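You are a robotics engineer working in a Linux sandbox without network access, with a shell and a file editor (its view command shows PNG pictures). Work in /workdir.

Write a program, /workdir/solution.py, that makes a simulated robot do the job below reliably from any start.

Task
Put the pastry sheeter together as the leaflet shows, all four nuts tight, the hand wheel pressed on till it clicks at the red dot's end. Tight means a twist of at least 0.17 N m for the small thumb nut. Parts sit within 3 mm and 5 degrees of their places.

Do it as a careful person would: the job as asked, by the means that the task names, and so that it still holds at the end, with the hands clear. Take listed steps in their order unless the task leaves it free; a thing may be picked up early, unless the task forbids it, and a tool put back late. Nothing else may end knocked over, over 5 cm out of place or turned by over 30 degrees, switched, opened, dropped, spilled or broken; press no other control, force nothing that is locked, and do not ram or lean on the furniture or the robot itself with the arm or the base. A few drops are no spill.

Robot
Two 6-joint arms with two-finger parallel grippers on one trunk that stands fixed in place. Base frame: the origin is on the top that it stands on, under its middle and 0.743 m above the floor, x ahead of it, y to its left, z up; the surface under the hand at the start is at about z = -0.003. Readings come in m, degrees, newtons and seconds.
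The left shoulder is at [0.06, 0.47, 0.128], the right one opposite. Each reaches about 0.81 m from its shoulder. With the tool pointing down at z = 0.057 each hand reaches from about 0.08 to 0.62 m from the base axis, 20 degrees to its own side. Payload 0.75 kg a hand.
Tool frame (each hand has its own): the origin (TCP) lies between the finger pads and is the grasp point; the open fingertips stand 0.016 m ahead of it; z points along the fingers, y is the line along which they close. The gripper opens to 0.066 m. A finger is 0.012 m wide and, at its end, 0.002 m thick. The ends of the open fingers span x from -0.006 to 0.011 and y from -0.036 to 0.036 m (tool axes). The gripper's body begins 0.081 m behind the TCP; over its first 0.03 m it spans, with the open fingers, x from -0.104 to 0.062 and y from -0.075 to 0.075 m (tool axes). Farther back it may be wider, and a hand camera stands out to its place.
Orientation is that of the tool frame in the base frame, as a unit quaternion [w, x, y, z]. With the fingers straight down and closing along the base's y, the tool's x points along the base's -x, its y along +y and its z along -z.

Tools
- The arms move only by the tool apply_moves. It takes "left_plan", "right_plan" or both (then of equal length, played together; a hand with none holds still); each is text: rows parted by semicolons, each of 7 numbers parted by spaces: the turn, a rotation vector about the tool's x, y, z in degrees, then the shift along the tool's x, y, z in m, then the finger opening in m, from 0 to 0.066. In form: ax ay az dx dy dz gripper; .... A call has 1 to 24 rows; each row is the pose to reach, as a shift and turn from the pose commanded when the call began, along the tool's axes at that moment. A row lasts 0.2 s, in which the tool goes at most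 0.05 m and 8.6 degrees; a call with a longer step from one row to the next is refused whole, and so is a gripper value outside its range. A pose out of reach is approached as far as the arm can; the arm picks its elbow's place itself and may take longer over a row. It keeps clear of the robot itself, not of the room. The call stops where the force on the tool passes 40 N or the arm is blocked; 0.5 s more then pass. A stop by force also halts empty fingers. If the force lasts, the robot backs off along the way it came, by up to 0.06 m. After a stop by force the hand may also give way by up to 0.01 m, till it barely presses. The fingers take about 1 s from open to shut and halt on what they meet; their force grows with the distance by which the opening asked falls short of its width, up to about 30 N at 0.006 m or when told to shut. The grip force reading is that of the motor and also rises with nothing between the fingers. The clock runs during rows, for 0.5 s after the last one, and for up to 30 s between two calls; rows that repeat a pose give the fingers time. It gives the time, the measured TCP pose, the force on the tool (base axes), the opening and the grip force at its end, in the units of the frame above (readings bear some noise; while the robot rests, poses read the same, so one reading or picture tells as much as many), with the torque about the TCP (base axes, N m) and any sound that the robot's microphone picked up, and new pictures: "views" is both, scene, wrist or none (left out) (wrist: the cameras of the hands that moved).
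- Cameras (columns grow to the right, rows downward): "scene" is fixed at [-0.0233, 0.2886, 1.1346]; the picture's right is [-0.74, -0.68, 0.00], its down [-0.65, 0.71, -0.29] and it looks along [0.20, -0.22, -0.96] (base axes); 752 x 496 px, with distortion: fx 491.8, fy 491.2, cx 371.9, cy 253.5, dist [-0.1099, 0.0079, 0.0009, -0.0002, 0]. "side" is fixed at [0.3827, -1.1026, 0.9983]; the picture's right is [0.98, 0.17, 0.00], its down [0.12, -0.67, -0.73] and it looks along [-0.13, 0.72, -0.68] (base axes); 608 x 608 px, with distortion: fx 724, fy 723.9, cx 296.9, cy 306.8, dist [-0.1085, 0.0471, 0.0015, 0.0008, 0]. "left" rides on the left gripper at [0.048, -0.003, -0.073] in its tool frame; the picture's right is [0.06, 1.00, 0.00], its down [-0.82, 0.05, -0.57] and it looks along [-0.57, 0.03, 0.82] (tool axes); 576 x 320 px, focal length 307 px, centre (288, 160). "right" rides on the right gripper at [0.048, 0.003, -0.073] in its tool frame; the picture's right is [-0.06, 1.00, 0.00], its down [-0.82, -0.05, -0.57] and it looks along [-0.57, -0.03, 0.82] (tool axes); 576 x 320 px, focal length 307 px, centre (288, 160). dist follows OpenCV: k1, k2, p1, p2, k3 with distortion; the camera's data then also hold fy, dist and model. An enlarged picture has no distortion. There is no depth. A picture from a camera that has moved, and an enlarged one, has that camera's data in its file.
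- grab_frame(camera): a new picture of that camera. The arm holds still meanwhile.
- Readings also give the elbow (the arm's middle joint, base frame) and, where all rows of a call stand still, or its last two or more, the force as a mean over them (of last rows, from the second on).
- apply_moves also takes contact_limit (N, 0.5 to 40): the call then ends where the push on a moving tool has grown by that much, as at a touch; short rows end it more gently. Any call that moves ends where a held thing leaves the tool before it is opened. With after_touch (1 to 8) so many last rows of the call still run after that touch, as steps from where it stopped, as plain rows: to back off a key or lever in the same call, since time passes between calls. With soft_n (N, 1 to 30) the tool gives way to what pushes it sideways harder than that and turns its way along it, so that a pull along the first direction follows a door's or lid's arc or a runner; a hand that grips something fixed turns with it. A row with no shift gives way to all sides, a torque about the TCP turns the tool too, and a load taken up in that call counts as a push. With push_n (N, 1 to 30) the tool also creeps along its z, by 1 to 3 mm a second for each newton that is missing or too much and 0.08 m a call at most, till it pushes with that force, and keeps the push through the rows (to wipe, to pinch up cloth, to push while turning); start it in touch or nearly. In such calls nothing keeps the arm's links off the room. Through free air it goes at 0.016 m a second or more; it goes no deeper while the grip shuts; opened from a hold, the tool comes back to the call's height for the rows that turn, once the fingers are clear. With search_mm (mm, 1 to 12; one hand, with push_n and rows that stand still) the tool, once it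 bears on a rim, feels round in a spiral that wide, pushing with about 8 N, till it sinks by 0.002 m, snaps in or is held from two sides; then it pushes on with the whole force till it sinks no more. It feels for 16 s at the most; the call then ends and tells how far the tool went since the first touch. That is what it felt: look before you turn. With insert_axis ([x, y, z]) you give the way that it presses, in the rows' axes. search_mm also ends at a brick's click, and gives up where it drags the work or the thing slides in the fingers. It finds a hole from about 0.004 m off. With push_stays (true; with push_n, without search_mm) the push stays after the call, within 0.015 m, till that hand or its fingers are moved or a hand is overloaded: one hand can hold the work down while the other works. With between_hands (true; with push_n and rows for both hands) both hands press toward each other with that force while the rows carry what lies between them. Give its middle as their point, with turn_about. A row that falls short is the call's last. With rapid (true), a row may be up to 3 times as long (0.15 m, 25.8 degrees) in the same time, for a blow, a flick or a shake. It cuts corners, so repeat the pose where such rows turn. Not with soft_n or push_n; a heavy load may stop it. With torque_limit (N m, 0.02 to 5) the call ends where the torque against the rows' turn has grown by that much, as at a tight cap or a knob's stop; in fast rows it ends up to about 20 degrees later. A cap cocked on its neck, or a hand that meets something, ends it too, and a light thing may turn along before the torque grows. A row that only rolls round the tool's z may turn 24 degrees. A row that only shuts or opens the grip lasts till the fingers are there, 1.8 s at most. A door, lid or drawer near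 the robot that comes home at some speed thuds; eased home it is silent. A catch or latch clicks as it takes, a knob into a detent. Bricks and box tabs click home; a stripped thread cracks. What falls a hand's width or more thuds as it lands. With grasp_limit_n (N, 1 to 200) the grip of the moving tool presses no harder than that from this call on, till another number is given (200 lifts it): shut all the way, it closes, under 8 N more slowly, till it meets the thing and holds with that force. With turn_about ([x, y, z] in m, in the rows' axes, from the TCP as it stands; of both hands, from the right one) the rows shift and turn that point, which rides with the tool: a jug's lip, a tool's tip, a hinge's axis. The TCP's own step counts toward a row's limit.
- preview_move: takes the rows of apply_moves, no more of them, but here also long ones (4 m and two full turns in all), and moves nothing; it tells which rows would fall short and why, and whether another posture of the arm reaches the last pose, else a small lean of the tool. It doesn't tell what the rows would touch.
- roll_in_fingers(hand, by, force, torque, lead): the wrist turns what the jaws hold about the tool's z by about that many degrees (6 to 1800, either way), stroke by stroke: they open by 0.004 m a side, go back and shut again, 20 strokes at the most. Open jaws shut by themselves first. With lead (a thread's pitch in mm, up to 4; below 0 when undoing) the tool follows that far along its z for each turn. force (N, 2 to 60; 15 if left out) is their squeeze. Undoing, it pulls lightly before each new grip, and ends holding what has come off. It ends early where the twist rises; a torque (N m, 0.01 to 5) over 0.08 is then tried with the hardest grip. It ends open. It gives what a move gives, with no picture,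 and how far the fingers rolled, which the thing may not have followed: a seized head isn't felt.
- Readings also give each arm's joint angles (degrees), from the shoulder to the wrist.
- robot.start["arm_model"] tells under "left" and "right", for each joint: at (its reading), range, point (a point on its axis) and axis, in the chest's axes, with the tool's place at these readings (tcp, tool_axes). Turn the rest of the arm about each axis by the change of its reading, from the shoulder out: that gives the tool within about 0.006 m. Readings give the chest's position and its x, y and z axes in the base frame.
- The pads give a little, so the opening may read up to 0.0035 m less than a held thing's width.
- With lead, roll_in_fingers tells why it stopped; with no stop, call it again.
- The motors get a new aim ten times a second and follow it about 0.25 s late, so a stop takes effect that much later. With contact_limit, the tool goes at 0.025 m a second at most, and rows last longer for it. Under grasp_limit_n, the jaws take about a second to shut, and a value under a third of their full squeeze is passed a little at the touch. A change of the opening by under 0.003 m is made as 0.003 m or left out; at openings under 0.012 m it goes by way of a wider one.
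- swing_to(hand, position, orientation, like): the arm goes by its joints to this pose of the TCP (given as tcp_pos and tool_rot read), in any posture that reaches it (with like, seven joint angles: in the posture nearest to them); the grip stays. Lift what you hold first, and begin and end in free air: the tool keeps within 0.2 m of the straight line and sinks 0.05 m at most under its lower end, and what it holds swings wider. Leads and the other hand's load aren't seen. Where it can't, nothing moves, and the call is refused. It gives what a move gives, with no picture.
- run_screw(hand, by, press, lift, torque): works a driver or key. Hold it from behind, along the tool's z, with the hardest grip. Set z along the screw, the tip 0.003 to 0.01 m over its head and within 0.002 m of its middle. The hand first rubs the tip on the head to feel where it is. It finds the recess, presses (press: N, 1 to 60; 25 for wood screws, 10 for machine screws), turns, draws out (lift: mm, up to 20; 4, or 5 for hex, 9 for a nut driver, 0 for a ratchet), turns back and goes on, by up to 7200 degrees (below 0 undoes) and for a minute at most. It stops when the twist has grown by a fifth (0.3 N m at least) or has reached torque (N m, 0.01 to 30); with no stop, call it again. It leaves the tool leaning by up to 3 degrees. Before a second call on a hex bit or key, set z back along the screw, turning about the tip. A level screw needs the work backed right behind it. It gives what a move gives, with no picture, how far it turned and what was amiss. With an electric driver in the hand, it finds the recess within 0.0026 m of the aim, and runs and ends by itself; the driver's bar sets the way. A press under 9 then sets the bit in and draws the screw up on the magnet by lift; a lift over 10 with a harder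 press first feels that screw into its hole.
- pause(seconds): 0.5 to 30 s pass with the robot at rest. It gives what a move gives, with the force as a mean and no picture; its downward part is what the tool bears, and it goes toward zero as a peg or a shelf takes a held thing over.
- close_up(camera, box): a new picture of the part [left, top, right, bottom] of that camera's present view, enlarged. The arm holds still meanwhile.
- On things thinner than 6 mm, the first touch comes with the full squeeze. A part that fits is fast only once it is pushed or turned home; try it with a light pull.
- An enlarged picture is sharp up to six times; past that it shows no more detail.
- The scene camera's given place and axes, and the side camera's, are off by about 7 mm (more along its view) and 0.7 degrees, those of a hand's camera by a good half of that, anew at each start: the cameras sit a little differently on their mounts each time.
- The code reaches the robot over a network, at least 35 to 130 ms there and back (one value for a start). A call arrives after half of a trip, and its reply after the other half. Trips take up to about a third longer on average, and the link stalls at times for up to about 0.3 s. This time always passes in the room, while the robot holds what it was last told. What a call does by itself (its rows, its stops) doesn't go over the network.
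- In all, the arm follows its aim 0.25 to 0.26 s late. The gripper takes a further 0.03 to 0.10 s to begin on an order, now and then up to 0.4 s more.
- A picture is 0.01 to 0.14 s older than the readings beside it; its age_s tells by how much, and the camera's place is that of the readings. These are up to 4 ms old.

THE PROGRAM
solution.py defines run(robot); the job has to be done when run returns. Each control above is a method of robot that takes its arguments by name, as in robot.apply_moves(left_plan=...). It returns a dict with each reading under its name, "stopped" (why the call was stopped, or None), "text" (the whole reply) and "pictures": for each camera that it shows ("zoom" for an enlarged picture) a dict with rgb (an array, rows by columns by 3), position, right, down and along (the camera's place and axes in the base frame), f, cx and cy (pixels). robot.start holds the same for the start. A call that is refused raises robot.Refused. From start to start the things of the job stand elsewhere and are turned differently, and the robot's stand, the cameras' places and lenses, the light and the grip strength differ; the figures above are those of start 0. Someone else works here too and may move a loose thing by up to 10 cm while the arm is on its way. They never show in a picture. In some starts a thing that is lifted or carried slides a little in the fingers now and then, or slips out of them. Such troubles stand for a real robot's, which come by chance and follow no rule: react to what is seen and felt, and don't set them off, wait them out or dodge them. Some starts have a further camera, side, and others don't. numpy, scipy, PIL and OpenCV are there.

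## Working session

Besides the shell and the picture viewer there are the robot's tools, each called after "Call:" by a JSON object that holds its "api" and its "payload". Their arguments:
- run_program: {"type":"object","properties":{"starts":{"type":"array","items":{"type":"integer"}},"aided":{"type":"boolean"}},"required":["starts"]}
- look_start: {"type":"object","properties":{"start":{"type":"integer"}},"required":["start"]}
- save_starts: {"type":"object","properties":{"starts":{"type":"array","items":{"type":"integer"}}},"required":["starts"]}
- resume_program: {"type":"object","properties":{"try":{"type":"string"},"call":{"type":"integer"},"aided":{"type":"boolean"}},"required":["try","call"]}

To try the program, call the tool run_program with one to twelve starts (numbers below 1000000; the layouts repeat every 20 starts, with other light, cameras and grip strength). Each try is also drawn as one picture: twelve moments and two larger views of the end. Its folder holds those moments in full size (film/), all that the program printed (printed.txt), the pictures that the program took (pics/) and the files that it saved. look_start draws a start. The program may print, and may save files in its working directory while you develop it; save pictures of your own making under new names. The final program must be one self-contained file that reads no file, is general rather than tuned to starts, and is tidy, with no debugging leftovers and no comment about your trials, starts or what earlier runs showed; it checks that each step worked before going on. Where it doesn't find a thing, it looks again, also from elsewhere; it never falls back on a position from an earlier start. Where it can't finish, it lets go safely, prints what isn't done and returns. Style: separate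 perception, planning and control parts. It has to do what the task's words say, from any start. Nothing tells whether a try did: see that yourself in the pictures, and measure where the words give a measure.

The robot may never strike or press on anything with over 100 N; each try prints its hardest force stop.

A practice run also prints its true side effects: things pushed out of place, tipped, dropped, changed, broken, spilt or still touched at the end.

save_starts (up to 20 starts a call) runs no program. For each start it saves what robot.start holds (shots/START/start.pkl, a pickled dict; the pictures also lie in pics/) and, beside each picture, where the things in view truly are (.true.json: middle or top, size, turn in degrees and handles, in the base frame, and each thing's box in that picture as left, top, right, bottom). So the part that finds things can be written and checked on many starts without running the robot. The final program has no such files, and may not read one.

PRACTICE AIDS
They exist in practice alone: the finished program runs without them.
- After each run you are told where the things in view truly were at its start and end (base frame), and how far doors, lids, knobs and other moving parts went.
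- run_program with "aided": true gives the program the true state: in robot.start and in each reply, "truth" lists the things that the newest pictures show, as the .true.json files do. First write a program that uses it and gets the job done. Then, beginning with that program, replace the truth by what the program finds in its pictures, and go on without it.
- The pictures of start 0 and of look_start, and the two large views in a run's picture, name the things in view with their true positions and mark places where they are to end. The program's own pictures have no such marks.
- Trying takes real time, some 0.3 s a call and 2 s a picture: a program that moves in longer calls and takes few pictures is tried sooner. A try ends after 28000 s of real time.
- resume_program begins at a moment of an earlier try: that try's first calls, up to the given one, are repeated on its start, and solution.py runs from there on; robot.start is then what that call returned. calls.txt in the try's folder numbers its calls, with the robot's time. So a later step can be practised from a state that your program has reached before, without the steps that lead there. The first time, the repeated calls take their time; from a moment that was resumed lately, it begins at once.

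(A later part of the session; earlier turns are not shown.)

Call:
{"api": "run_program", "payload": {"starts": [120,121,122,123,124,125,126,127,128,129]}}

```text
start 120: the program ran to its end; ended at 2825 s after 1574 calls; force stops 0; side effects: none; picture: runs/066_start120/film.png
truly, at the start (base frame, m): sheeter frame middle [0.304, 0.019, 0.057], turned 77.0 degrees; flour pan middle [0.368, 0.251, 0.003], turned 101.0 degrees; brass bearing middle [0.403, -0.157, 0.005], turned -148.0 degrees; brass bearing middle [0.226, -0.429, 0.005], turned -28.0 degrees; blue gap block middle [0.141, -0.154, 0.015], turned 168.0 degrees; blue gap block middle [0.263, -0.53, 0.015], turned 116.0 degrees; black bearing middle [0.543, -0.331, 0.008], turned 10.0 degrees; black bearing middle [0.407, -0.314, 0.008], turned 71.0 degrees; steel drive roller middle [0.111, 0.271, 0.019], turned -34.0 degrees; white upper roller middle [0.171, 0.242, 0.019], turned 146.0 degrees; clamp bar middle [0.307, -0.167, 0.002], turned -83.0 degrees; feed board middle [0.48, 0.247, 0.02], turned 91.0 degrees; clamp bar middle [0.461, -0.159, 0.002], turned -179.0 degrees; feed board middle [0.362, 0.475, 0.02], turned -165.0 degrees; finger guard middle [0.141, -0.023, 0.019], turned -101.0 degrees; small thumb nut middle [0.335, -0.232, 0.004], turned -125.0 degrees
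truly, at the end (base frame, m): sheeter frame middle [0.305, 0.018, 0.057], turned 76.0 degrees; flour pan middle [0.305, 0.02, 0.016], turned 77.0 degrees; brass bearing middle [0.324, 0.096, 0.033], turned 76.0 degrees; brass bearing middle [0.286, -0.06, 0.033], turned 76.0 degrees; blue gap block middle [0.286, -0.06, 0.06], turned -104.0 degrees; blue gap block middle [0.324, 0.096, 0.06], turned -104.0 degrees; black bearing middle [0.323, 0.096, 0.089], turned -103.0 degrees; black bearing middle [0.286, -0.059, 0.089], turned -104.0 degrees; steel drive roller middle [0.307, 0.026, 0.041], turned 166.0 degrees; white upper roller middle [0.305, 0.018, 0.078], turned -14.0 degrees; clamp bar middle [0.286, -0.059, 0.106], turned 77.0 degrees; feed board middle [0.349, 0.007, 0.033], turned -104.0 degrees; clamp bar middle [0.323, 0.096, 0.106], turned 76.0 degrees; feed board middle [0.26, 0.028, 0.033], turned 77.0 degrees; finger guard middle [0.333, 0.012, 0.084], turned 77.0 degrees; small thumb nut middle [0.347, 0.09, 0.119], turned -91.0 degrees
The sheeter is put together.

start 121: the program ran to its end; ended at 2721 s after 1620 calls; force stops 0; side effects: none; picture: runs/066_start121/film.png
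truly, at the start (base frame, m): sheeter frame middle [0.367, 0.045, 0.055], turned -95.0 degrees; flour pan middle [0.399, 0.253, -0.003], turned -116.0 degrees; brass bearing middle [0.109, -0.15, -0.001], turned 117.0 degrees; brass bearing middle [0.311, -0.362, -0.001], turned 164.0 degrees; blue gap block middle [0.253, -0.225, 0.01], turned 7.0 degrees; blue gap block middle [0.356, -0.101, 0.01], turned -111.0 degrees; black bearing middle [0.447, -0.291, 0.002], turned -157.0 degrees; black bearing middle [0.456, -0.138, 0.002], turned -164.0 degrees; steel drive roller middle [0.178, 0.279, 0.014], turned 25.0 degrees; white upper roller middle [0.238, 0.318, 0.014], turned -155.0 degrees; clamp bar middle [0.387, -0.442, -0.005], turned 156.0 degrees; feed board middle [0.578, 0.25, 0.015], turned 103.0 degrees; clamp bar middle [0.485, -0.055, -0.005], turned 154.0 degrees; feed board middle [0.59, 0.414, 0.015], turned -18.0 degrees; finger guard middle [0.194, -0.032, 0.014], turned -103.0 degrees; small thumb nut middle [0.448, -0.208, -0.002], turned -105.0 degrees
truly, at the end (base frame, m): sheeter frame middle [0.367, 0.045, 0.055], turned -95.0 degrees; flour pan middle [0.367, 0.046, 0.011], turned 85.0 degrees; brass bearing middle [0.375, 0.131, 0.029], turned 85.0 degrees; brass bearing middle [0.36, -0.04, 0.029], turned 85.0 degrees; blue gap block middle [0.359, -0.039, 0.058], turned 85.0 degrees; blue gap block middle [0.375, 0.131, 0.058], turned -95.0 degrees; black bearing middle [0.375, 0.13, 0.089], turned 85.0 degrees; black bearing middle [0.359, -0.039, 0.089], turned 85.0 degrees; steel drive roller middle [0.366, 0.037, 0.038], turned -5.0 degrees; white upper roller middle [0.367, 0.045, 0.077], turned -5.0 degrees; clamp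 bar middle [0.358, -0.04, 0.107], turned -95.0 degrees; feed board middle [0.318, 0.05, 0.029], turned -95.0 degrees; clamp bar middle [0.375, 0.13, 0.107], turned -95.0 degrees; feed board middle [0.416, 0.042, 0.029], turned -95.0 degrees; finger guard middle [0.336, 0.049, 0.084], turned 85.0 degrees; small thumb nut middle [0.348, 0.133, 0.121], turned -58.0 degrees
The sheeter is put together.

start 122: the program ran to its end; ended at 2720 s after 1597 calls; force stops 0; side effects: none; picture: runs/066_start122/film.png
truly, at the start (base frame, m): sheeter frame middle [0.231, 0.03, 0.057], turned -90.0 degrees; flour pan middle [-0.048, 0.152, 0.003], turned -37.0 degrees; brass bearing middle [0.026, -0.091, 0.005], turned 126.0 degrees; brass bearing middle [0.354, -0.073, 0.005], turned -93.0 degrees; blue gap block middle [0.006, -0.174, 0.015], turned 25.0 degrees; blue gap block middle [0.109, -0.092, 0.015], turned 44.0 degrees; black bearing middle [0.337, -0.127, 0.008], turned -75.0 degrees; black bearing middle [0.367, -0.303, 0.008], turned -124.0 degrees; steel drive roller middle [0.16, 0.262, 0.019], turned -8.0 degrees; white upper roller middle [0.224, 0.262, 0.019], turned -8.0 degrees; clamp bar middle [0.178, -0.123, 0.002], turned -61.0 degrees; feed board middle [0.4, 0.254, 0.02], turned -2.0 degrees; clamp bar middle [0.226, -0.253, 0.002], turned -49.0 degrees; feed board middle [0.448, 0.424, 0.02], turned -3.0 degrees; finger guard middle [0.121, 0.051, 0.019], turned -92.0 degrees; small thumb nut middle [0.224, -0.187, 0.004], turned 40.0 degrees
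truly, at the end (base frame, m): sheeter frame middle [0.231, 0.03, 0.057], turned -90.0 degrees; flour pan middle [0.231, 0.03, 0.016], turned 90.0 degrees; brass bearing middle [0.231, 0.11, 0.033], turned -90.0 degrees; brass bearing middle [0.232, -0.049, 0.033], turned -90.0 degrees; blue gap block middle [0.231, 0.11, 0.06], turned -90.0 degrees; blue gap block middle [0.231, -0.049, 0.06], turned 90.0 degrees; black bearing middle [0.231, -0.048, 0.089], turned -90.0 degrees; black bearing middle [0.231, 0.11, 0.089], turned -90.0 degrees; steel drive roller middle [0.231, 0.022, 0.041], turned 0.0 degrees; white upper roller middle [0.231, 0.031, 0.077], turned -180.0 degrees; clamp bar middle [0.231, -0.049, 0.106], turned -90.0 degrees; feed board middle [0.276, 0.031, 0.033], turned -90.0 degrees; clamp bar middle [0.231, 0.109, 0.106], turned -89.0 degrees; feed board middle [0.186, 0.03, 0.033], turned -90.0 degrees; finger guard middle [0.202, 0.031, 0.084], turned -90.0 degrees; small thumb nut middle [0.206, 0.109, 0.118], turned -27.0 degrees
The sheeter is put together.

start 123: the program ran to its end; ended at 2708 s after 1703 calls; force stops 0; side effects: none; picture: runs/066_start123/film.png
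truly, at the start (base frame, m): sheeter frame middle [0.384, 0.044, 0.063], turned 167.0 degrees; flour pan middle [0.47, 0.451, 0.0], turned 83.0 degrees; brass bearing middle [0.32, -0.214, 0.003], turned 20.0 degrees; brass bearing middle [0.316, -0.275, 0.003], turned -168.0 degrees; blue gap block middle [0.501, -0.421, 0.014], turned -37.0 degrees; blue gap block middle [0.273, -0.465, 0.014], turned 132.0 degrees; black bearing middle [0.591, -0.341, 0.006], turned 112.0 degrees; black bearing middle [0.118, -0.096, 0.006], turned -169.0 degrees; steel drive roller middle [0.222, 0.355, 0.019], turned 160.0 degrees; white upper roller middle [0.295, 0.339, 0.019], turned 160.0 degrees; clamp bar middle [0.361, -0.144, -0.001], turned 104.0 degrees; feed board middle [0.472, 0.244, 0.02], turned -128.0 degrees; clamp bar middle [0.46, -0.22, -0.001], turned -49.0 degrees; feed board middle [0.601, 0.451, 0.02], turned -140.0 degrees; finger guard middle [0.198, 0.088, 0.019], turned -109.0 degrees; small thumb nut middle [0.37, -0.232, 0.002], turned 96.0 degrees
truly, at the end (base frame, m): sheeter frame middle [0.384, 0.044, 0.063], turned 167.0 degrees; flour pan middle [0.384, 0.044, 0.015], turned 167.0 degrees; brass bearing middle [0.474, 0.023, 0.035], turned 167.0 degrees; brass bearing middle [0.295, 0.063, 0.035], turned -12.0 degrees; blue gap block middle [0.295, 0.063, 0.066], turned 168.0 degrees; blue gap block middle [0.474, 0.023, 0.066], turned -13.0 degrees; black bearing middle [0.295, 0.063, 0.1], turned 167.0 degrees; black bearing middle [0.474, 0.023, 0.1], turned 168.0 degrees; steel drive roller middle [0.375, 0.045, 0.044], turned 78.0 degrees; white upper roller middle [0.384, 0.044, 0.086], turned -103.0 degrees; clamp bar middle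 [0.473, 0.024, 0.119], turned 167.0 degrees; feed board middle [0.372, -0.008, 0.035], turned 167.0 degrees; clamp bar middle [0.294, 0.065, 0.119], turned -13.0 degrees; feed board middle [0.395, 0.095, 0.035], turned 167.0 degrees; finger guard middle [0.392, 0.076, 0.094], turned 167.0 degrees; small thumb nut middle [0.288, 0.036, 0.134], turned 49.0 degrees
The sheeter is put together.

start 124: the program ran to its end; ended at 2501 s after 1516 calls; force stops 0; side effects: none; picture: runs/066_start124/film.png
truly, at the start (base frame, m): sheeter frame middle [0.358, 0.022, 0.056], turned 84.0 degrees; flour pan middle [0.442, 0.231, -0.002], turned -87.0 degrees; brass bearing middle [0.308, -0.155, 0.001], turned -153.0 degrees; brass bearing middle [0.221, 0.013, 0.001], turned 23.0 degrees; blue gap block middle [0.234, -0.199, 0.011], turned 138.0 degrees; blue gap block middle [0.435, -0.263, 0.011], turned -95.0 degrees; black bearing middle [0.074, -0.221, 0.004], turned 0.0 degrees; black bearing middle [0.474, -0.155, 0.004], turned -161.0 degrees; steel drive roller middle [0.143, 0.293, 0.016], turned -18.0 degrees; white upper roller middle [0.21, 0.281, 0.016], turned -18.0 degrees; clamp bar middle [0.399, -0.202, -0.003], turned -95.0 degrees; feed board middle [0.354, 0.282, 0.017], turned -90.0 degrees; clamp bar middle [0.135, -0.213, -0.003], turned 39.0 degrees; feed board middle [0.527, 0.483, 0.017], turned -31.0 degrees; finger guard middle [0.134, 0.004, 0.015], turned -98.0 degrees; small thumb nut middle [0.413, -0.305, 0.0], turned -6.0 degrees
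truly, at the end (base frame, m): sheeter frame middle [0.36, 0.021, 0.056], turned 83.0 degrees; flour pan middle [0.359, 0.021, 0.012], turned 83.0 degrees; brass bearing middle [0.371, 0.104, 0.031], turned -98.0 degrees; blue gap block middle [0.371, 0.104, 0.059], turned 82.0 degrees; black bearing middle [0.371, 0.104, 0.09], turned 83.0 degrees; black bearing middle [0.349, -0.063, 0.09], turned -98.0 degrees; steel drive roller middle [0.361, 0.029, 0.039], turned 172.0 degrees; white upper roller middle [0.36, 0.021, 0.078], turned -8.0 degrees; clamp bar middle [0.37, 0.104, 0.108], turned 82.0 degrees; feed board middle [0.408, 0.015, 0.031], turned -97.0 degrees; clamp bar middle [0.349, -0.063, 0.108], turned -97.0 degrees; feed board middle [0.312, 0.027, 0.031], turned 83.0 degrees; finger guard middle [0.39, 0.018, 0.085], turned 83.0 degrees; small thumb nut middle [0.375, -0.067, 0.121], turned -154.0 degrees; small thumb nut middle [0.345, 0.108, 0.121], turned -172.0 degrees; small thumb nut middle [0.397, 0.101, 0.121], turned -136.0 degrees
The sheeter is put together.

start 125: the program ran to its end; ended at 2553 s after 1476 calls; force stops 0; side effects: none; picture: runs/066_start125/film.png
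truly, at the start (base frame, m): sheeter frame middle [0.295, 0.031, 0.06], turned -101.0 degrees; flour pan middle [0.532, 0.327, 0.006], turned 178.0 degrees; brass bearing middle [0.041, -0.212, 0.008], turned 164.0 degrees; brass bearing middle [0.466, 0.041, 0.008], turned -6.0 degrees; blue gap block middle [0.04, -0.092, 0.018], turned -87.0 degrees; blue gap block middle [0.02, -0.322, 0.018], turned -177.0 degrees; black bearing middle [0.272, -0.178, 0.011], turned -19.0 degrees; black bearing middle [0.249, -0.405, 0.011], turned 9.0 degrees; steel drive roller middle [0.237, 0.309, 0.022], turned -21.0 degrees; white upper roller middle [0.302, 0.294, 0.022], turned 159.0 degrees; clamp bar middle [0.346, -0.156, 0.005], turned -104.0 degrees; feed board middle [0.562, 0.192, 0.023], turned 61.0 degrees; clamp bar middle [0.13, -0.197, 0.005], turned -115.0 degrees; feed board middle [0.529, 0.419, 0.023], turned -156.0 degrees; finger guard middle [0.153, 0.029, 0.022], turned -90.0 degrees; small thumb nut middle [0.272, -0.348, 0.007], turned 99.0 degrees
truly, at the end (base frame, m): sheeter frame middle [0.295, 0.031, 0.06], turned -101.0 degrees; flour pan middle [0.294, 0.034, 0.019], turned 79.0 degrees; brass bearing middle [0.281, -0.047, 0.036], turned 80.0 degrees; brass bearing middle [0.309, 0.11, 0.036], turned -101.0 degrees; blue gap block middle [0.281, -0.046, 0.063], turned -100.0 degrees; black bearing middle [0.28, -0.046, 0.092], turned -100.0 degrees; black bearing middle [0.309, 0.11, 0.092], turned 79.0 degrees; steel drive roller middle [0.293, 0.023, 0.044], turned -10.0 degrees; white upper roller middle [0.295, 0.032, 0.081], turned 170.0 degrees; clamp bar middle [0.279, -0.047, 0.109], turned -101.0 degrees; feed board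 middle [0.25, 0.04, 0.036], turned 79.0 degrees; clamp bar middle [0.309, 0.11, 0.109], turned -100.0 degrees; feed board middle [0.339, 0.024, 0.036], turned 79.0 degrees; finger guard middle [0.266, 0.036, 0.087], turned -100.0 degrees; small thumb nut middle [0.256, -0.042, 0.121], turned -64.0 degrees; small thumb nut middle [0.285, 0.114, 0.121], turned 12.0 degrees
The sheeter is put together.

start 126: the program ran to its end; ended at 2810 s after 1590 calls; force stops 0; side effects: none; picture: runs/066_start126/film.png
truly, at the start (base frame, m): sheeter frame middle [0.335, 0.066, 0.062], turned -13.0 degrees; flour pan middle [0.457, 0.235, 0.006], turned -89.0 degrees; brass bearing middle [0.155, -0.316, 0.008], turned 6.0 degrees; brass bearing middle [0.384, -0.455, 0.008], turned 41.0 degrees; blue gap block middle [0.416, -0.156, 0.018], turned -5.0 degrees; blue gap block middle [0.309, -0.121, 0.018], turned 87.0 degrees; black bearing middle [0.246, -0.061, 0.011], turned 146.0 degrees; black bearing middle [0.312, -0.205, 0.011], turned -70.0 degrees; steel drive roller middle [0.247, 0.351, 0.023], turned 161.0 degrees; white upper roller middle [0.312, 0.338, 0.023], turned 161.0 degrees; clamp bar middle [0.065, -0.146, 0.004], turned -35.0 degrees; feed board middle [0.58, 0.238, 0.024], turned -49.0 degrees; clamp bar middle [0.154, -0.187, 0.004], turned -136.0 degrees; feed board middle [0.541, 0.408, 0.024], turned -31.0 degrees; finger guard middle [0.173, 0.052, 0.022], turned -98.0 degrees; small thumb nut middle [0.261, -0.208, 0.007], turned -63.0 degrees
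truly, at the end (base frame, m): sheeter frame middle [0.335, 0.066, 0.062], turned -13.0 degrees; flour pan middle [0.336, 0.066, 0.019], turned 167.0 degrees; brass bearing middle [0.255, 0.085, 0.037], turned 167.0 degrees; brass bearing middle [0.415, 0.047, 0.037], turned 167.0 degrees; blue gap block middle [0.255, 0.085, 0.065], turned -13.0 degrees; blue gap block middle [0.415, 0.047, 0.065], turned -13.0 degrees; black bearing middle [0.414, 0.048, 0.095], turned 167.0 degrees; black bearing middle [0.255, 0.085, 0.095], turned -13.0 degrees; steel drive roller middle [0.343, 0.064, 0.045], turned -103.0 degrees; white upper roller middle [0.335, 0.066, 0.083], turned -103.0 degrees; clamp bar middle [0.415, 0.048, 0.112], turned -13.0 degrees; feed board middle [0.345, 0.112, 0.037], turned 167.0 degrees; clamp bar middle [0.256, 0.085, 0.112], turned -12.0 degrees; feed board middle [0.324, 0.021, 0.037], turned -13.0 degrees; finger guard middle [0.328, 0.037, 0.09], turned 167.0 degrees; small thumb nut middle [0.261, 0.109, 0.125], turned 75.0 degrees
The sheeter is put together.

start 127: the program ran to its end; ended at 2437 s after 1467 calls; force stops 0; side effects: none; picture: runs/066_start127/film.png
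truly, at the start (base frame, m): sheeter frame middle [0.292, 0.017, 0.055], turned -92.0 degrees; flour pan middle [0.436, 0.248, -0.003], turned 137.0 degrees; brass bearing middle [0.387, -0.443, 0.0], turned -4.0 degrees; brass bearing middle [0.1, -0.09, 0.0], turned -18.0 degrees; blue gap block middle [0.154, -0.068, 0.01], turned 111.0 degrees; blue gap block middle [0.424, 0.026, 0.01], turned -167.0 degrees; black bearing middle [0.177, -0.182, 0.003], turned 102.0 degrees; black bearing middle [0.388, -0.363, 0.003], turned 96.0 degrees; steel drive roller middle [0.178, 0.264, 0.015], turned 24.0 degrees; white upper roller middle [0.236, 0.301, 0.015], turned 24.0 degrees; clamp bar middle [0.275, -0.447, -0.004], turned -15.0 degrees; feed board middle [0.604, 0.216, 0.016], turned -39.0 degrees; clamp bar middle [0.319, -0.155, -0.004], turned -68.0 degrees; feed board middle [0.457, 0.521, 0.016], turned 34.0 degrees; finger guard middle [0.145, 0.049, 0.014], turned -119.0 degrees; small thumb nut middle [0.409, -0.301, -0.001], turned 89.0 degrees
truly, at the end (base frame, m): sheeter frame middle [0.292, 0.017, 0.055], turned -92.0 degrees; flour pan middle [0.292, 0.017, 0.011], turned 89.0 degrees; brass bearing middle [0.29, -0.068, 0.03], turned -92.0 degrees; brass bearing middle [0.294, 0.102, 0.03], turned 88.0 degrees; blue gap block middle [0.289, -0.068, 0.058], turned 89.0 degrees; blue gap block middle [0.294, 0.102, 0.058], turned 88.0 degrees; black bearing middle [0.29, -0.068, 0.089], turned 88.0 degrees; black bearing middle [0.294, 0.101, 0.089], turned 89.0 degrees; steel drive roller middle [0.292, 0.008, 0.038], turned -1.0 degrees; white upper roller middle [0.292, 0.017, 0.077], turned 178.0 degrees; clamp bar middle [0.289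, -0.068, 0.107], turned -92.0 degrees; feed board middle [0.243, 0.018, 0.03], turned -91.0 degrees; clamp bar middle [0.294, 0.101, 0.107], turned 88.0 degrees; feed board middle [0.34, 0.015, 0.03], turned -92.0 degrees; finger guard middle [0.261, 0.017, 0.084], turned 88.0 degrees; small thumb nut middle [0.263, -0.067, 0.12], turned -28.0 degrees
The sheeter is put together.

start 128: the program ran to its end; ended at 2409 s after 1497 calls; force stops 0; side effects: none; picture: runs/066_start128/film.png
truly, at the start (base frame, m): sheeter frame middle [0.371, -0.029, 0.063], turned -13.0 degrees; flour pan middle [0.373, 0.246, 0.003], turned -61.0 degrees; brass bearing middle [0.19, -0.52, 0.006], turned -58.0 degrees; brass bearing middle [0.394, -0.279, 0.006], turned -30.0 degrees; blue gap block middle [0.139, -0.157, 0.016], turned 169.0 degrees; blue gap block middle [0.024, -0.086, 0.016], turned 11.0 degrees; black bearing middle [0.249, -0.163, 0.009], turned -142.0 degrees; black bearing middle [0.426, -0.21, 0.009], turned -9.0 degrees; steel drive roller middle [0.155, 0.233, 0.021], turned 169.0 degrees; white upper roller middle [0.226, 0.23, 0.021], turned 169.0 degrees; clamp bar middle [0.288, -0.315, 0.001], turned -72.0 degrees; feed board middle [0.563, 0.269, 0.022], turned 36.0 degrees; clamp bar middle [0.484, -0.467, 0.001], turned 116.0 degrees; feed board middle [0.402, 0.427, 0.022], turned -56.0 degrees; finger guard middle [0.185, -0.035, 0.021], turned -93.0 degrees; small thumb nut middle [0.378, -0.212, 0.005], turned -100.0 degrees
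truly, at the end (base frame, m): sheeter frame middle [0.371, -0.03, 0.063], turned -13.0 degrees; flour pan middle [0.371, -0.03, 0.017], turned -13.0 degrees; brass bearing middle [0.285, -0.009, 0.036], turned -13.0 degrees; brass bearing middle [0.456, -0.05, 0.036], turned -14.0 degrees; blue gap block middle [0.456, -0.05, 0.066], turned 166.0 degrees; blue gap block middle [0.285, -0.009, 0.066], turned 167.0 degrees; black bearing middle [0.285, -0.009, 0.098], turned -13.0 degrees; black bearing middle [0.457, -0.05, 0.098], turned -14.0 degrees; steel drive roller middle [0.38, -0.032, 0.045], turned 76.0 degrees; white upper roller middle [0.372, -0.03, 0.085], turned 77.0 degrees; clamp bar middle [0.456, -0.05, 0.117], turned 166.0 degrees; feed board middle [0.359, -0.078, 0.037], turned -13.0 degrees; clamp bar middle [0.286, -0.009, 0.117], turned 166.0 degrees; feed board middle [0.382, 0.019, 0.037], turned 167.0 degrees; finger guard middle [0.363, -0.06, 0.093], turned -14.0 degrees; small thumb nut middle [0.463, -0.024, 0.13], turned -40.0 degrees
The sheeter is put together.

start 129: the program ran to its end; ended at 2827 s after 1674 calls; force stops 0; side effects: none; picture: runs/066_start129/film.png
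truly, at the start (base frame, m): sheeter frame middle [0.359, -0.01, 0.061], turned 7.0 degrees; flour pan middle [0.389, 0.402, -0.002], turned -65.0 degrees; brass bearing middle [0.266, -0.273, 0.001], turned -178.0 degrees; brass bearing middle [0.066, -0.159, 0.001], turned -79.0 degrees; blue gap block middle [0.334, -0.477, 0.012], turned 175.0 degrees; blue gap block middle [0.279, -0.359, 0.012], turned -23.0 degrees; black bearing middle [0.143, -0.095, 0.005], turned 149.0 degrees; black bearing middle [0.268, -0.159, 0.005], turned 150.0 degrees; steel drive roller middle [0.196, 0.267, 0.017], turned -142.0 degrees; white upper roller middle [0.247, 0.321, 0.017], turned -142.0 degrees; clamp bar middle [0.155, -0.223, -0.003], turned 52.0 degrees; feed board middle [0.484, 0.229, 0.018], turned -169.0 degrees; clamp bar middle [0.358, -0.181, -0.003], turned -59.0 degrees; feed board middle [0.534, 0.421, 0.018], turned 171.0 degrees; finger guard middle [0.183, 0.05, 0.017], turned -71.0 degrees; small thumb nut middle [0.439, -0.237, 0.0], turned -60.0 degrees
truly, at the end (base frame, m): sheeter frame middle [0.359, -0.01, 0.061], turned 7.0 degrees; flour pan middle [0.359, -0.011, 0.014], turned -173.0 degrees; brass bearing middle [0.45, 0.002, 0.034], turned -172.0 degrees; brass bearing middle [0.268, -0.023, 0.034], turned 7.0 degrees; blue gap block middle [0.268, -0.022, 0.064], turned -173.0 degrees; blue gap block middle [0.451, 0.002, 0.064], turned -172.0 degrees; black bearing middle [0.451, 0.001, 0.099], turned -172.0 degrees; black bearing middle [0.268, -0.022, 0.099], turned 7.0 degrees; steel drive roller middle [0.369, -0.009, 0.043], turned -82.0 degrees; white upper roller middle [0.358, -0.01, 0.085], turned -83.0 degrees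; clamp bar middle [0.451, 0.001, 0.118], turned 7.0 degrees; feed board middle [0.367, -0.062, 0.034], turned -173.0 degrees; clamp bar middle [0.268, -0.021, 0.118], turned -172.0 degrees; feed board middle [0.353, 0.042, 0.034], turned 7.0 degrees; finger guard middle [0.364, -0.043, 0.093], turned -173.0 degrees; small thumb nut middle [0.272, -0.05, 0.132], turned 148.0 degrees
The sheeter is put together.
```

```bash
cd /workdir && cp solution.py dev/solution_066.py && ls runs/066_start120 runs/066_start120/film && cat dev/t39.py | head -40; python3 dev/t39.py 66; tail -5 runs/066_start120/calls.txt | cut -c1-400; cat runs/066_start120/printed.txt | cut -c1-300
```

```text
runs/066_start120:
calls.txt
film
film.png
pics
printed.txt
solution.py

runs/066_start120/film:
00_0s.png
01_67s.png
02_141s.png
03_247s.png
04_395s.png
05_631s.png
06_964s.png
07_1190s.png
08_1467s.png
09_1814s.png
10_2362s.png
11_2825s.png
import re,glob,sys,collections,numpy as np
res=collections.defaultdict(list)
for f in sorted(glob.glob(f'runs/{int(sys.argv[1]):03d}_*/log.txt')):
    for l in open(f):
        m=re.search(r'SEATED (.*?) \[.*T\[(.*)\]',l)
        if m and m[1]!='nut': v=np.array(m[2].split(),float); res[m[1]].append((round(float(np.linalg.norm(v[:3])),1),v.tolist(),f[14:-8]))
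for k,v in res.items(): print(k,[e for e in sorted(v)[::-1] if e[0]<20][:3])
1570 2812.1 s apply_moves
1571 2813.7 s apply_moves
1572 2815.3 s apply_moves
1573 2819.3 s apply_moves
1574 2824.8 s apply_moves
The sheeter is put together.
```

View /workdir/runs/066_start125/film.png

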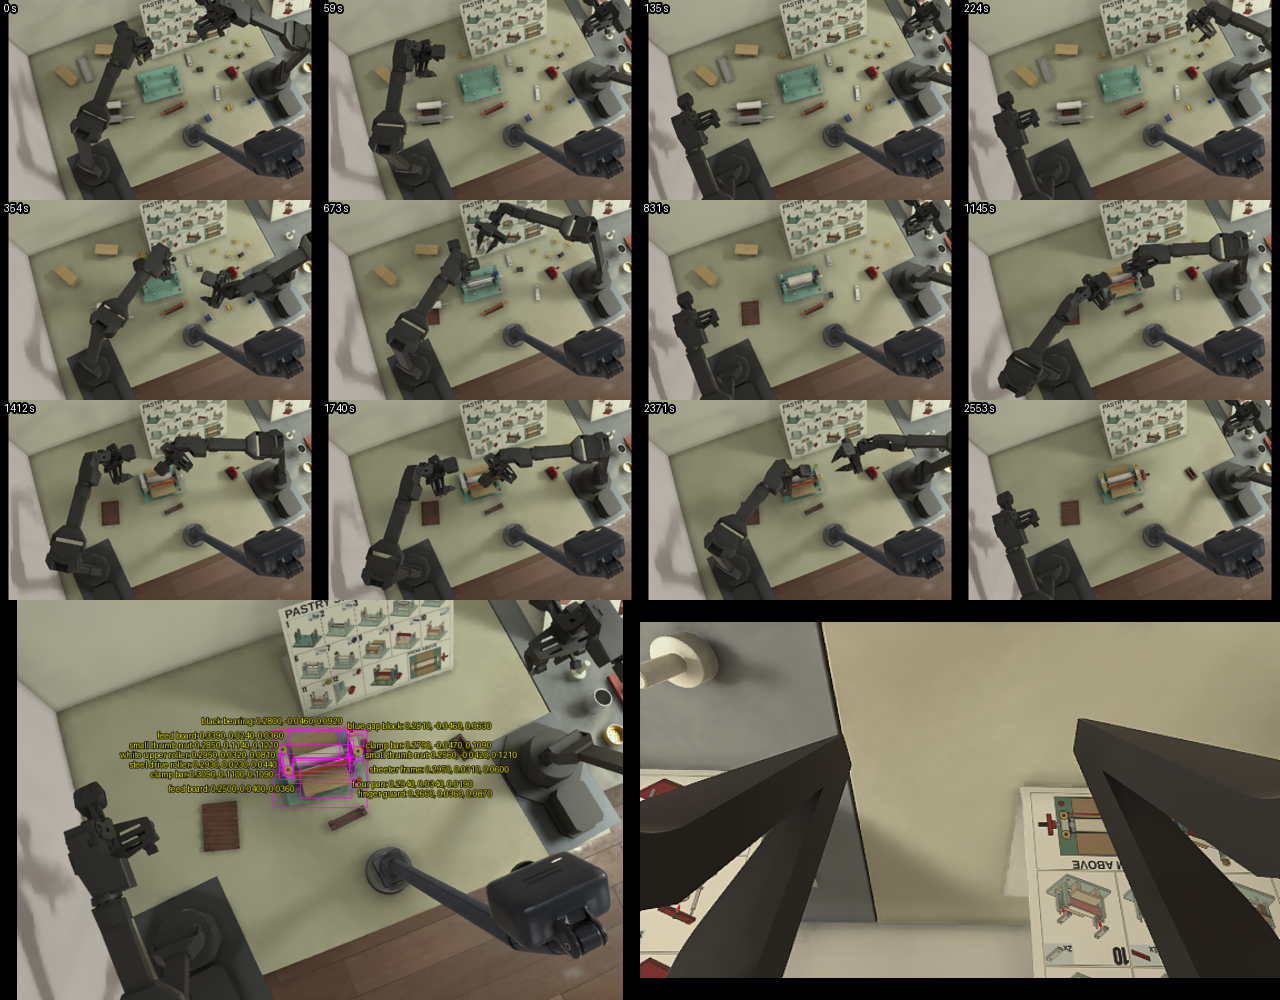

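```bash
cd /workdir && for r in 56 57 58 64; do python3 dev/t39.py $r | grep -E "^(pan|guard|board|steel|white|bar)"; echo; done; sed -n 1,140p src/c_rkit.py
```

```text
pan [(1.6, [-0.8, 1.2, 0.7, 1.0], '57'), (1.5, [1.0, -1.0, -0.5, 0.0], '67'), (1.5, [-0.9, -1.1, 0.4, 0.0], '61')]
steel roller [(1.2, [0.0, 1.0, -0.6, 0.0], '64'), (1.2, [0.0, -0.7, -1.0, 0.0], '67'), (1.0, [-0.6, 0.3, -0.7, 0.0], '63')]
white roller [(2.3, [-1.9, -1.2, -0.4, 0.0], '61'), (1.5, [1.2, -0.8, 0.3, 0.0], '65'), (1.4, [1.0, 0.2, -1.0, 0.0], '66')]
board [(1.7, [1.7, -0.0, -0.0, 1.0], '67'), (1.7, [-1.4, -0.7, 0.6, -1.0], '75'), (1.3, [-1.2, -0.3, 0.3, 0.0], '57')]
guard [(1.5, [-1.3, -0.6, 0.3, 0.0], '57'), (1.4, [-0.9, -1.0, -0.5, 1.0], '67'), (1.3, [0.7, -0.5, 1.0, 0.0], '70')]
bar [(1.5, [-0.1, -1.0, -1.1, 0.0], '67'), (1.5, [-1.5, -0.3, 0.2, 0.0], '65'), (1.4, [-0.9, -0.1, -1.1, 0.0], '67')]

pan [(1.5, [-0.8, -1.1, 0.6, 0.0], '91'), (1.4, [-1.0, 1.0, -0.0, 0.0], '72'), (1.2, [1.0, -0.1, 0.7, 0.0], '89')]
steel roller [(2.1, [1.9, 0.5, -0.6, 0.0], '80'), (1.8, [1.7, -0.3, -0.4, 0.0], '91'), (1.7, [1.1, 1.2, -0.3, 0.0], '76')]
white roller [(1.4, [-1.2, -0.8, -0.1, 0.0], '77'), (1.2, [-1.0, -0.0, -0.7, 0.0], '76'), (1.1, [0.2, -1.0, -0.5, 0.0], '88')]
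board [(1.8, [1.6, 0.7, 0.6, 0.0], '89'), (1.6, [0.9, -1.0, 0.8, 0.0], '88'), (1.5, [1.4, -0.3, -0.3, 0.0], '80')]
guard [(1.5, [1.4, -0.4, -0.0, 0.0], '80'), (1.5, [1.0, -0.4, 1.1, 0.0], '78'), (1.4, [0.5, -1.3, -0.2, 1.0], '76')]
bar [(1.9, [1.6, -0.9, -0.4, 0.0], '89'), (1.6, [0.3, 1.5, -0.4, 0.0], '76'), (1.4, [-0.5, -1.0, 0.9, 1.0], '78')]

pan [(1.6, [0.9, -1.1, 0.8, 0.0], '49'), (1.5, [1.1, -0.9, -0.3, 0.0], '44'), (1.3, [-0.1, 1.0, 0.9, 0.0], '50')]
steel roller [(1.5, [-0.9, -1.2, -0.0, 0.0], '49'), (1.4, [1.2, 0.6, 0.2, 0.0], '50'), (1.3, [1.2, -0.3, 0.3, 0.0], '37')]
white roller [(1.3, [-0.2, 1.0, -0.8, 0.0], '83'), (1.1, [-1.0, -0.1, -0.4, 0.0], '41'), (1.0, [1.0, 0.1, -0.1, -1.0], '44')]
board [(1.7, [1.3, -0.8, 0.8, 0.0], '50'), (1.2, [0.6, 0.7, 0.7, 0.0], '69'), (1.2, [-0.6, -0.7, 0.7, 0.0], '69')]
guard [(2.2, [1.9, -0.9, 0.5, 0.0], '69'), (1.5, [0.6, -1.4, -0.0, 0.0], '45'), (1.2, [0.9, -0.7, 0.5, 0.0], '49')]
bar [(1.9, [0.3, 1.7, 0.7, 0.0], '83'), (1.8, [0.2, -1.8, -0.0, 1.0], '49'), (1.6, [-0.7, -1.3, 0.6, 0.0], '37')]

pan [(1.6, [1.2, -0.7, -0.8, 0.0], '86'), (1.4, [1.0, 1.0, -0.0, 1.0], '82'), (1.4, [0.8, -1.1, -0.1, 0.0], '93')]
steel roller [(2.6, [-0.3, -1.0, 2.4, 10.0], '82'), (2.0, [-1.5, 0.7, -1.2, 0.0], '99'), (1.5, [0.5, 0.3, -1.4, 0.0], '86')]
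white roller [(2.4, [-1.0, 0.0, 2.2, -16.0], '82'), (1.7, [0.9, 1.1, -1.0, 0.0], '99'), (1.5, [-0.9, -1.1, -0.4, 0.0], '81')]
board [(1.3, [1.3, -0.1, 0.1, 0.0], '111'), (1.3, [-1.0, -0.1, -0.8, 0.0], '99'), (1.2, [-1.0, 0.5, -0.3, 1.0], '82')]
guard [(2.2, [1.9, -0.9, 0.6, 0.0], '109'), (1.4, [-1.0, -1.0, 0.0, 0.0], '82'), (1.2, [0.9, -0.2, -0.7, 0.0], '93')]
bar [(3.1, [-0.0, 0.0, 3.1, 1.0], '82'), (1.7, [-0.8, 1.5, 0.4, 1.0], '103'), (1.5, [-1.2, 0.9, -0.0, 0.0], '94')]

# =============================================================================
# The kit: how each part is held, how it can lie and how it goes into its seat
# =============================================================================

@dataclass(eq=False)
class Grip:
    tool: np.ndarray    # the tool's pose in the part's axes
    width: float
    cost: float
    seats: bool = True  # whether the part can be seated in this grip

    def squared(self, hold):
        """A thing's pose in the tool once the shut fingers have centred it between them."""
        return from_step(to_step(hold @ self.tool) * (0, 1, 0, 1, 0, 1)) @ inverse(self.tool)


def grips_round(point, closing, width, depth, cost=0.0, step=7.5, seats=True):
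    """Grips from all round a closing line, the fingertips this deep past a point (mm)."""
    point, closing = np.asarray(point, float), np.asarray(closing, float)
    first = -EZ if abs(closing[2]) < 0.01 else -EX
    grips = []
    for angle in np.arange(0, 360, step):
        along = rotation(closing * angle * DEG) @ first
        axes = np.column_stack([np.cross(closing, along), closing, along])
        grips.append(Grip(pose(axes, (point + depth * along) * MM), width * MM, cost, seats))
    return grips


def turning_grips(points, closing, width, depth):
    """Grips that only serve to get a part off a wrong face, or into the other hand."""
    return [grip for point in points for s in SIDES
            for grip in grips_round(point, s * closing, width, depth, 0.7, 15, seats=False)]


def corner_grips(point, width, thickness):
    """Turning grips askew across a slab, for a hand that must lean to reach it."""
    return [replace(grip, cost=1.5 + abs(skew) / 10) for skew in (-20, -10, 10, 20)
            for cos, sin in [(math.cos(skew * DEG), math.sin(skew * DEG))]
            for grip in grips_round(point, (0, cos, sin), width * cos + thickness * abs(sin),
                                    4 + abs(width * abs(sin) - thickness * cos) / 2, step=15, seats=False)
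            if grip.tool[2, 2] < -0.6]


def at(x, y, z, yaw=0):
    return shift(np.array([x, y, z]) * MM) @ turn(EZ, yaw)


@dataclass(eq=False)
class Part:
    """All lengths are for a kit of the nominal size."""
    seats: list         # poses in the frame, one for each such part
    way: list           # poses from the seat that lead to it; the last is just clear of it
    play: tuple         # the errors that the last may have: degrees about x, y, z, then mm
    drops: tuple        # how far short of its seat it may be let go, mm
    grips: list         # with the fingertips, not the tool's origin, at their place
    twins: list         # the turns that leave it looking the same
    faces: list         # the turns that lay it on each face, the usual one first
    steady: int = 1     # on so many of them it may be set down
    ways_round: list = None     # the turns that it may have in its seat, if not just its twins

    @property
    def outward(self):
        return unit(self.way[-1][:3, 3])

    def short_by(self, far):
        return pose(self.way[-1][:3, :3], far * self.outward)


HALF_TURN = [SAME, turn(EZ, 180)]
OVER, ON_X, ON_Y = turn(EX, 180), turn(EY, 90), turn(EX, 90)
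BOARD_LEAN = turn(EX, -12)


def also_upside_down(height):
    return spun([SAME, turn(EX, 180, (0, 0, height * MM / 2))], 180)


def block_part(seat, height, depth, drops, twins, faces):
    grips = (grips_round((0, 0, height / 2), EX, 19, depth) + turning_grips([(8, 0, height / 2)], EY, 34.1, 5)
             + grips_round((0, 0, height / 2), EX, 19, depth - 6, 3, 15, seats=False))
    return Part([at(end * 85, 0, seat) for end in SIDES], [at(0, 0, z - seat) for z in (134, 115, 109)],
                (2.5, 1.2, 1.0, 0.5, 0.8, 1.5), drops, grips, twins, faces, steady=3)


def roller_part(seat, twins):
    grips = [grip for s in SIDES for grip in grips_round((0, 0, 0), s * EY, 36.2, 8) if grip.tool[2, 2] < 0]
    return Part([at(0, 0, seat)], [at(0, 0, 136 - seat), at(0, 0, 9)], (30, 0.8, 0.9, 0.9, 1.8, 2.5), (0,),
                grips, spun(twins, 15, axis=EX), [SAME])


def wheel_part():
    rolls = spun([SAME], 30, axis=EX)
    grips = [grip for T in rolls for grip in grips_round((19, 0, 20.2), T[:3, 1], 12.1, 6, step=10)]
    grips += [replace(grip, tool=T @ grip.tool) for T in rolls for s in SIDES
              for grip in grips_round((0, 0, 22), s * EX, 11.4, 6, step=15) if grip.tool[2, 2] < -0.8]
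    faces = [turn(EY, -90), turn(EY, 60)] + [turn(EY, -60) @ T for T in rolls[::2]] + rolls
    return Part([at(122, 0, 46)], [at(24, 0, 28), at(21, 0, 8), at(18, 0, 0)], (30, 1.5, 1.5, 1.5, 0.7, 0.7), (3,),
                grips, [SAME], faces, ways_round=spun([SAME], 15, axis=EX))


# In the order of the leaflet.
PARTS = {
    "pan": Part([at(0, 0, 12)], [at(0, 10, 124), at(0, 10, 45), at(0, 0, 6)], (3, 1.2, 0.8, 1.2, 1.2, 2), (0,),
                [grip for x in (0, -12, 12) for grip in grips_round((x, 0, 7.5), EY, 46, 4, abs(x) / 30)]
                + turning_grips([(45, 0, 6.5)], EY, 46, 2), HALF_TURN, [SAME, OVER]),
    "brass bearing": block_part(28, 18, 2, (*range(1, 24, 3), 28, 34, 40, 46), HALF_TURN, [SAME, ON_X, ON_Y, OVER]),
    "steel roller": roller_part(46, [SAME]),
    "blue block": block_part(46, 39, -3, (1, 5, 9), also_upside_down(39), [SAME, ON_X, ON_Y]),
    "white roller": roller_part(85, HALF_TURN),
    "black bearing": block_part(85, 24.4, 2, (1, 4, 7), HALF_TURN, [SAME, ON_X, ON_Y, OVER]),
    "board": Part([at(0, 49, 12), at(0, -49, 12, 180)],
                  [at(0, 16, 42) @ BOARD_LEAN, at(0, 0, 17) @ BOARD_LEAN], (1.5, 1.2, 1, 1.1, 1.1, 1.3), (7,),
                  grips_round((0, 0, 45.3), EY, 56, 3) + turning_grips([(45, 0, 45.3)], EY, 56, 3)
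                  + turning_grips([(45, -10, 13), (45, 10, 13)], EX, 18, 5) + corner_grips((0, 0, 45.3), 56, 8),
                  HALF_TURN, [SAME, turn(EX, 80.5), turn(EY, 81.6), OVER], steady=2),
    "guard": Part([at(0, -30.1, 74)], [at(0, 0, 58), at(0, 0, 39)], (2, 0.7, 0.7, 0.6, 1.2, 1.3), (1, 4),
                  grips_round((0, 0, 22), EY, 4, 4) + turning_grips([(40, 0, 22)], EY, 4, 4)
                  + turning_grips([(35, 0, 17.6)], EZ, 35.2, 1.7), also_upside_down(35.2), [ON_Y, SAME], steady=0),
    "bar": Part([at(end * 85, 0, 110.2) for end in SIDES], [at(0, 0, 36), at(0, 0, 20)],
                (2, 2.5, 1.2, 0.8, 0.8, 1.5), (1, 4),
                grips_round((0, 0, 5), EX, 18, 2) + grips_round((0, 0, 5), EX, 18, 0, 0.5)
                + turning_grips([(0, 26, 5)], EZ, 10, 4) + grips_round((0, 22, 5), EX, 18, 2, 3, 15, seats=False),
                also_upside_down(10), [SAME, ON_X, ON_Y]),
    "nut": Part([at(end * 85, s * 26, 120.2) for end in SIDES for s in SIDES], [at(0, 0, 27), at(0, 0, 12)],
                (2, 2, 30, 0.8, 0.8, 1.5), (0,), grips_round((0, 0, 10), EX, 22.6, 4.5),
                spun([SAME], 15), [SAME, ON_Y, OVER, turn(EY, 43)], steady=2),
    "wheel": wheel_part(),
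}

# The stands that some parts come in, and how they rest in them.
STANDS = {
    "wheel stand": {"wheel": at(2, 0, 35.6) @ turn(EY, 4.7)},
    "guard holder": {"guard": at(0, 0, 6)},
    "roller rest": {"white roller": at(0, 35, 23.9), "steel roller": at(0, -35, 23.9)},
}


class Kit:
    """The parts at the size that they have here."""
```

```bash
cd /workdir && sed -n 1,110p src/c_parts.py; ls runs/066_start125/pics | wc -l; ls runs/066_start125/pics | head -5; ls runs/066_start125/pics | tail -5
```

```text
# The kit in mm. The frame's x runs to the red dot's end and its z up; every part
# is drawn the way round that it sits in the frame.

SIDES = (-1, 1)
FEET = 2 * MM


def frame_solids():
    solids = [box((-105, 105), (-80, 80), (0, 12), "plate", 3, 4)]
    for end in SIDES:
        post, pocket = (end * 79, end * 91), (end * 72.1, end * 79)
        solids += [box(post, (-12.5, 12.5), (12, 28), "green"),
                   box(pocket, (-35.7, -24.5), (70, 74), "green")]
        for s in SIDES:
            flank = [(12.5, 12), (39, 12), (39, 110.2), (14.5, 110.2), (12.5, 107.2)]
            lip = [(3.3, 74), (5.6, 74), (5.6, 109.4), (4.6, 109.4), (3.3, 105.4)]
            solids += [prism(post, [(s * y, z) for y, z in flank], "green"),
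                       prism(pocket, [(s * y - 30.1, z) for y, z in lip], "green", 0.1),
                       cylinder((end * 85, s * 26, 110.2), (end * 85, s * 26, 127), 2.9, "steel", taper=1),
                       cylinder((end * 45, s * 49, 12), (end * 45, s * 49, 26.1), 3.95, "steel", taper=2)]
    return solids + [cylinder((88, -60, 11), (88, -60, 12.6), 7.1, "red", 0.05)], []


def block_solids(height, notch_above, notch_below, colour):
    xs, low, high = (-9.5, 9.5), 5.3 * notch_below, height - 5.3 * notch_above
    slope = [(2.5, low), (7.05, 0), (7.05, height), (2.5, high)]
    flank = [(7.05, 0), (11.1, 0), (12.1, 1), (12.1, height - 1), (11.1, height), (7.05, height)]
    lip = [(9.5, 0), (7.8, 0), (6.5, 2.1), (6.5, height - 2.1), (7.8, height), (9.5, height)]
    solids = [box(xs, (-2.5, 2.5), (low, high), colour, 0.2, 1.3)]
    for s in SIDES:
        solids += [prism(xs, [(s * y, z) for y, z in outline], colour, 0.2, 1.3) for outline in (slope, flank)]
        solids += [polyhedron([(u * x, s * y, z) for x, z in lip for y in (12.1, 17.05)], colour, 0.2, 1.3)
                   for u in SIDES]
    return solids, []


def pan_solids():
    solids = [box((-74, 74), (-23, 23), (0, 2), "steel", 0.9, 3)]
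    for s in SIDES:
        solids += [box((-74, 74), (s * 21, s * 23), (2, 13), "steel", 0.8, 3),
                   box((s * 72, s * 74), (-21, 21), (2, 13), "steel", 0.8, 3)]
    for solid in solids:
        in_round_corner = (np.abs(solid.edges[:, :2]) > (70, 19)).all(1)
        solid.edges = solid.edges[~in_round_corner]
    return solids, []


def roller_solids(drive_end, colour):
    solids = [cylinder((-60, 0, 0), (60, 0, 0), 18.1, colour, 0.8, 3)]
    for s, end in ((-1, 98), (1, drive_end)):
        solids += [cylinder((s * 60, 0, 0), (s * 74.4, 0, 0), 8, "steel", taper=2.4),
                   cylinder((s * 74.4, 0, 0), (s * end, 0, 0), 5, "steel", taper=1.2)]
    return solids, []


def board_solids():
    legs = [box((s * 36, s * 54), (-21.2, 21.2), (0, 40.6), "wood", 0.5) for s in SIDES]
    return ([box((-60, 60), (-28, 28), (40.6, 50.1), "wood", 1.5, 3)] + legs,
            [circle((s * 45, 0, 0), -EZ, 4.5) for s in SIDES])


def guard_solids():
    return [box((-78, 78), (-2, 2), (0, 35.2), "red", 0.4)], []


def bar_solids():
    holes = [circle((0, s * 26, 5 + 5 * face), face * EZ, 3.72) for s in SIDES for face in SIDES]
    return [box((-9, 9), (-39, 39), (0, 10), "steel", 0.6, 1.5)], holes


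def nut_solids():
    return ([cylinder((0, 0, 4), (0, 0, 16), 11.3, "brass", 0.8, 1.5),
             cylinder((0, 0, 0), (0, 0, 4), 7, "brass")],
            [circle((0, 0, 16), EZ, 4.1), circle((0, 0, 0), -EZ, 4.1)])


def wheel_solids():
    return ([cylinder((-5.7, 0, 0), (5.7, 0, 0), 30, "red", 0.5),
             cylinder((-16.4, 0, 0), (-5.7, 0, 0), 11.5, "red"),
             cylinder((5.7, 0, 20.2), (31, 0, 20.2), 6.05, "black", taper=1.5)],
            [circle((-16.4, 0, 0), -EX, 6.9)])


def roller_rest_solids():
    chocks = [box((s * 33.6, s * 44.8), (y + u * 13.4, y + u * 19.6), (4.5, 11.5), "brown", 0.6)
              for s in SIDES for u in SIDES for y in (-35, 35)]
    return [box((-45.2, 45.2), (-59.3, 59.3), (0, 4.5), "brown", 0.8)] + chocks, []


def guard_holder_solids():
    jaws = [box((s * 38, s * 50), (u * 2.4, u * 11.9), (6, 17.6), "brown", 0.6)
            for s in SIDES for u in SIDES]
    return [box((-50, 50), (-11.9, 11.9), (0, 6), "brown", 0.8)] + jaws, []


def wheel_stand_solids():
    jaws = [box((s * 6.6, s * 13.9), (-26, 26), (5.7, 18.8), "brown", 0.8) for s in SIDES]
    return [box((-20, 20), (-35, 35), (0, 5.7), "brown", 0.8)] + jaws, []


def leaflet_solids():
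    """The leaflet leans back along x; the lower part of its printed grid serves as marks."""
    up, face = np.array([0.53, 0, 0.848]), np.array([-0.848, 0, 0.53])
    rules = [line(h * up - 209 * EY, h * up + 209 * EY, face) for h in (8, 90)]
    rules += [line(y * EY + 8 * up, y * EY + 90 * up, face) for y in (-209, -84, 42, 126, 209)]
    rules += [line(y * EY + 90 * up, y * EY + 178 * up, face) for y in (-209, -126, -42, 42, 126, 209)]
    corners = [y * EY + h * up + x * EX for y in (-218, 218) for h, x in ((0, 0), (298, 0), (0, 120))]
    return [polyhedron(corners, "white", 0.01, 8)], rules


1256
000_left.json
000_left.png
000_right.json
000_right.png
000_scene.json
993_zoom.png
996_zoom.json
996_zoom.png
998_right.json
998_right.png
```

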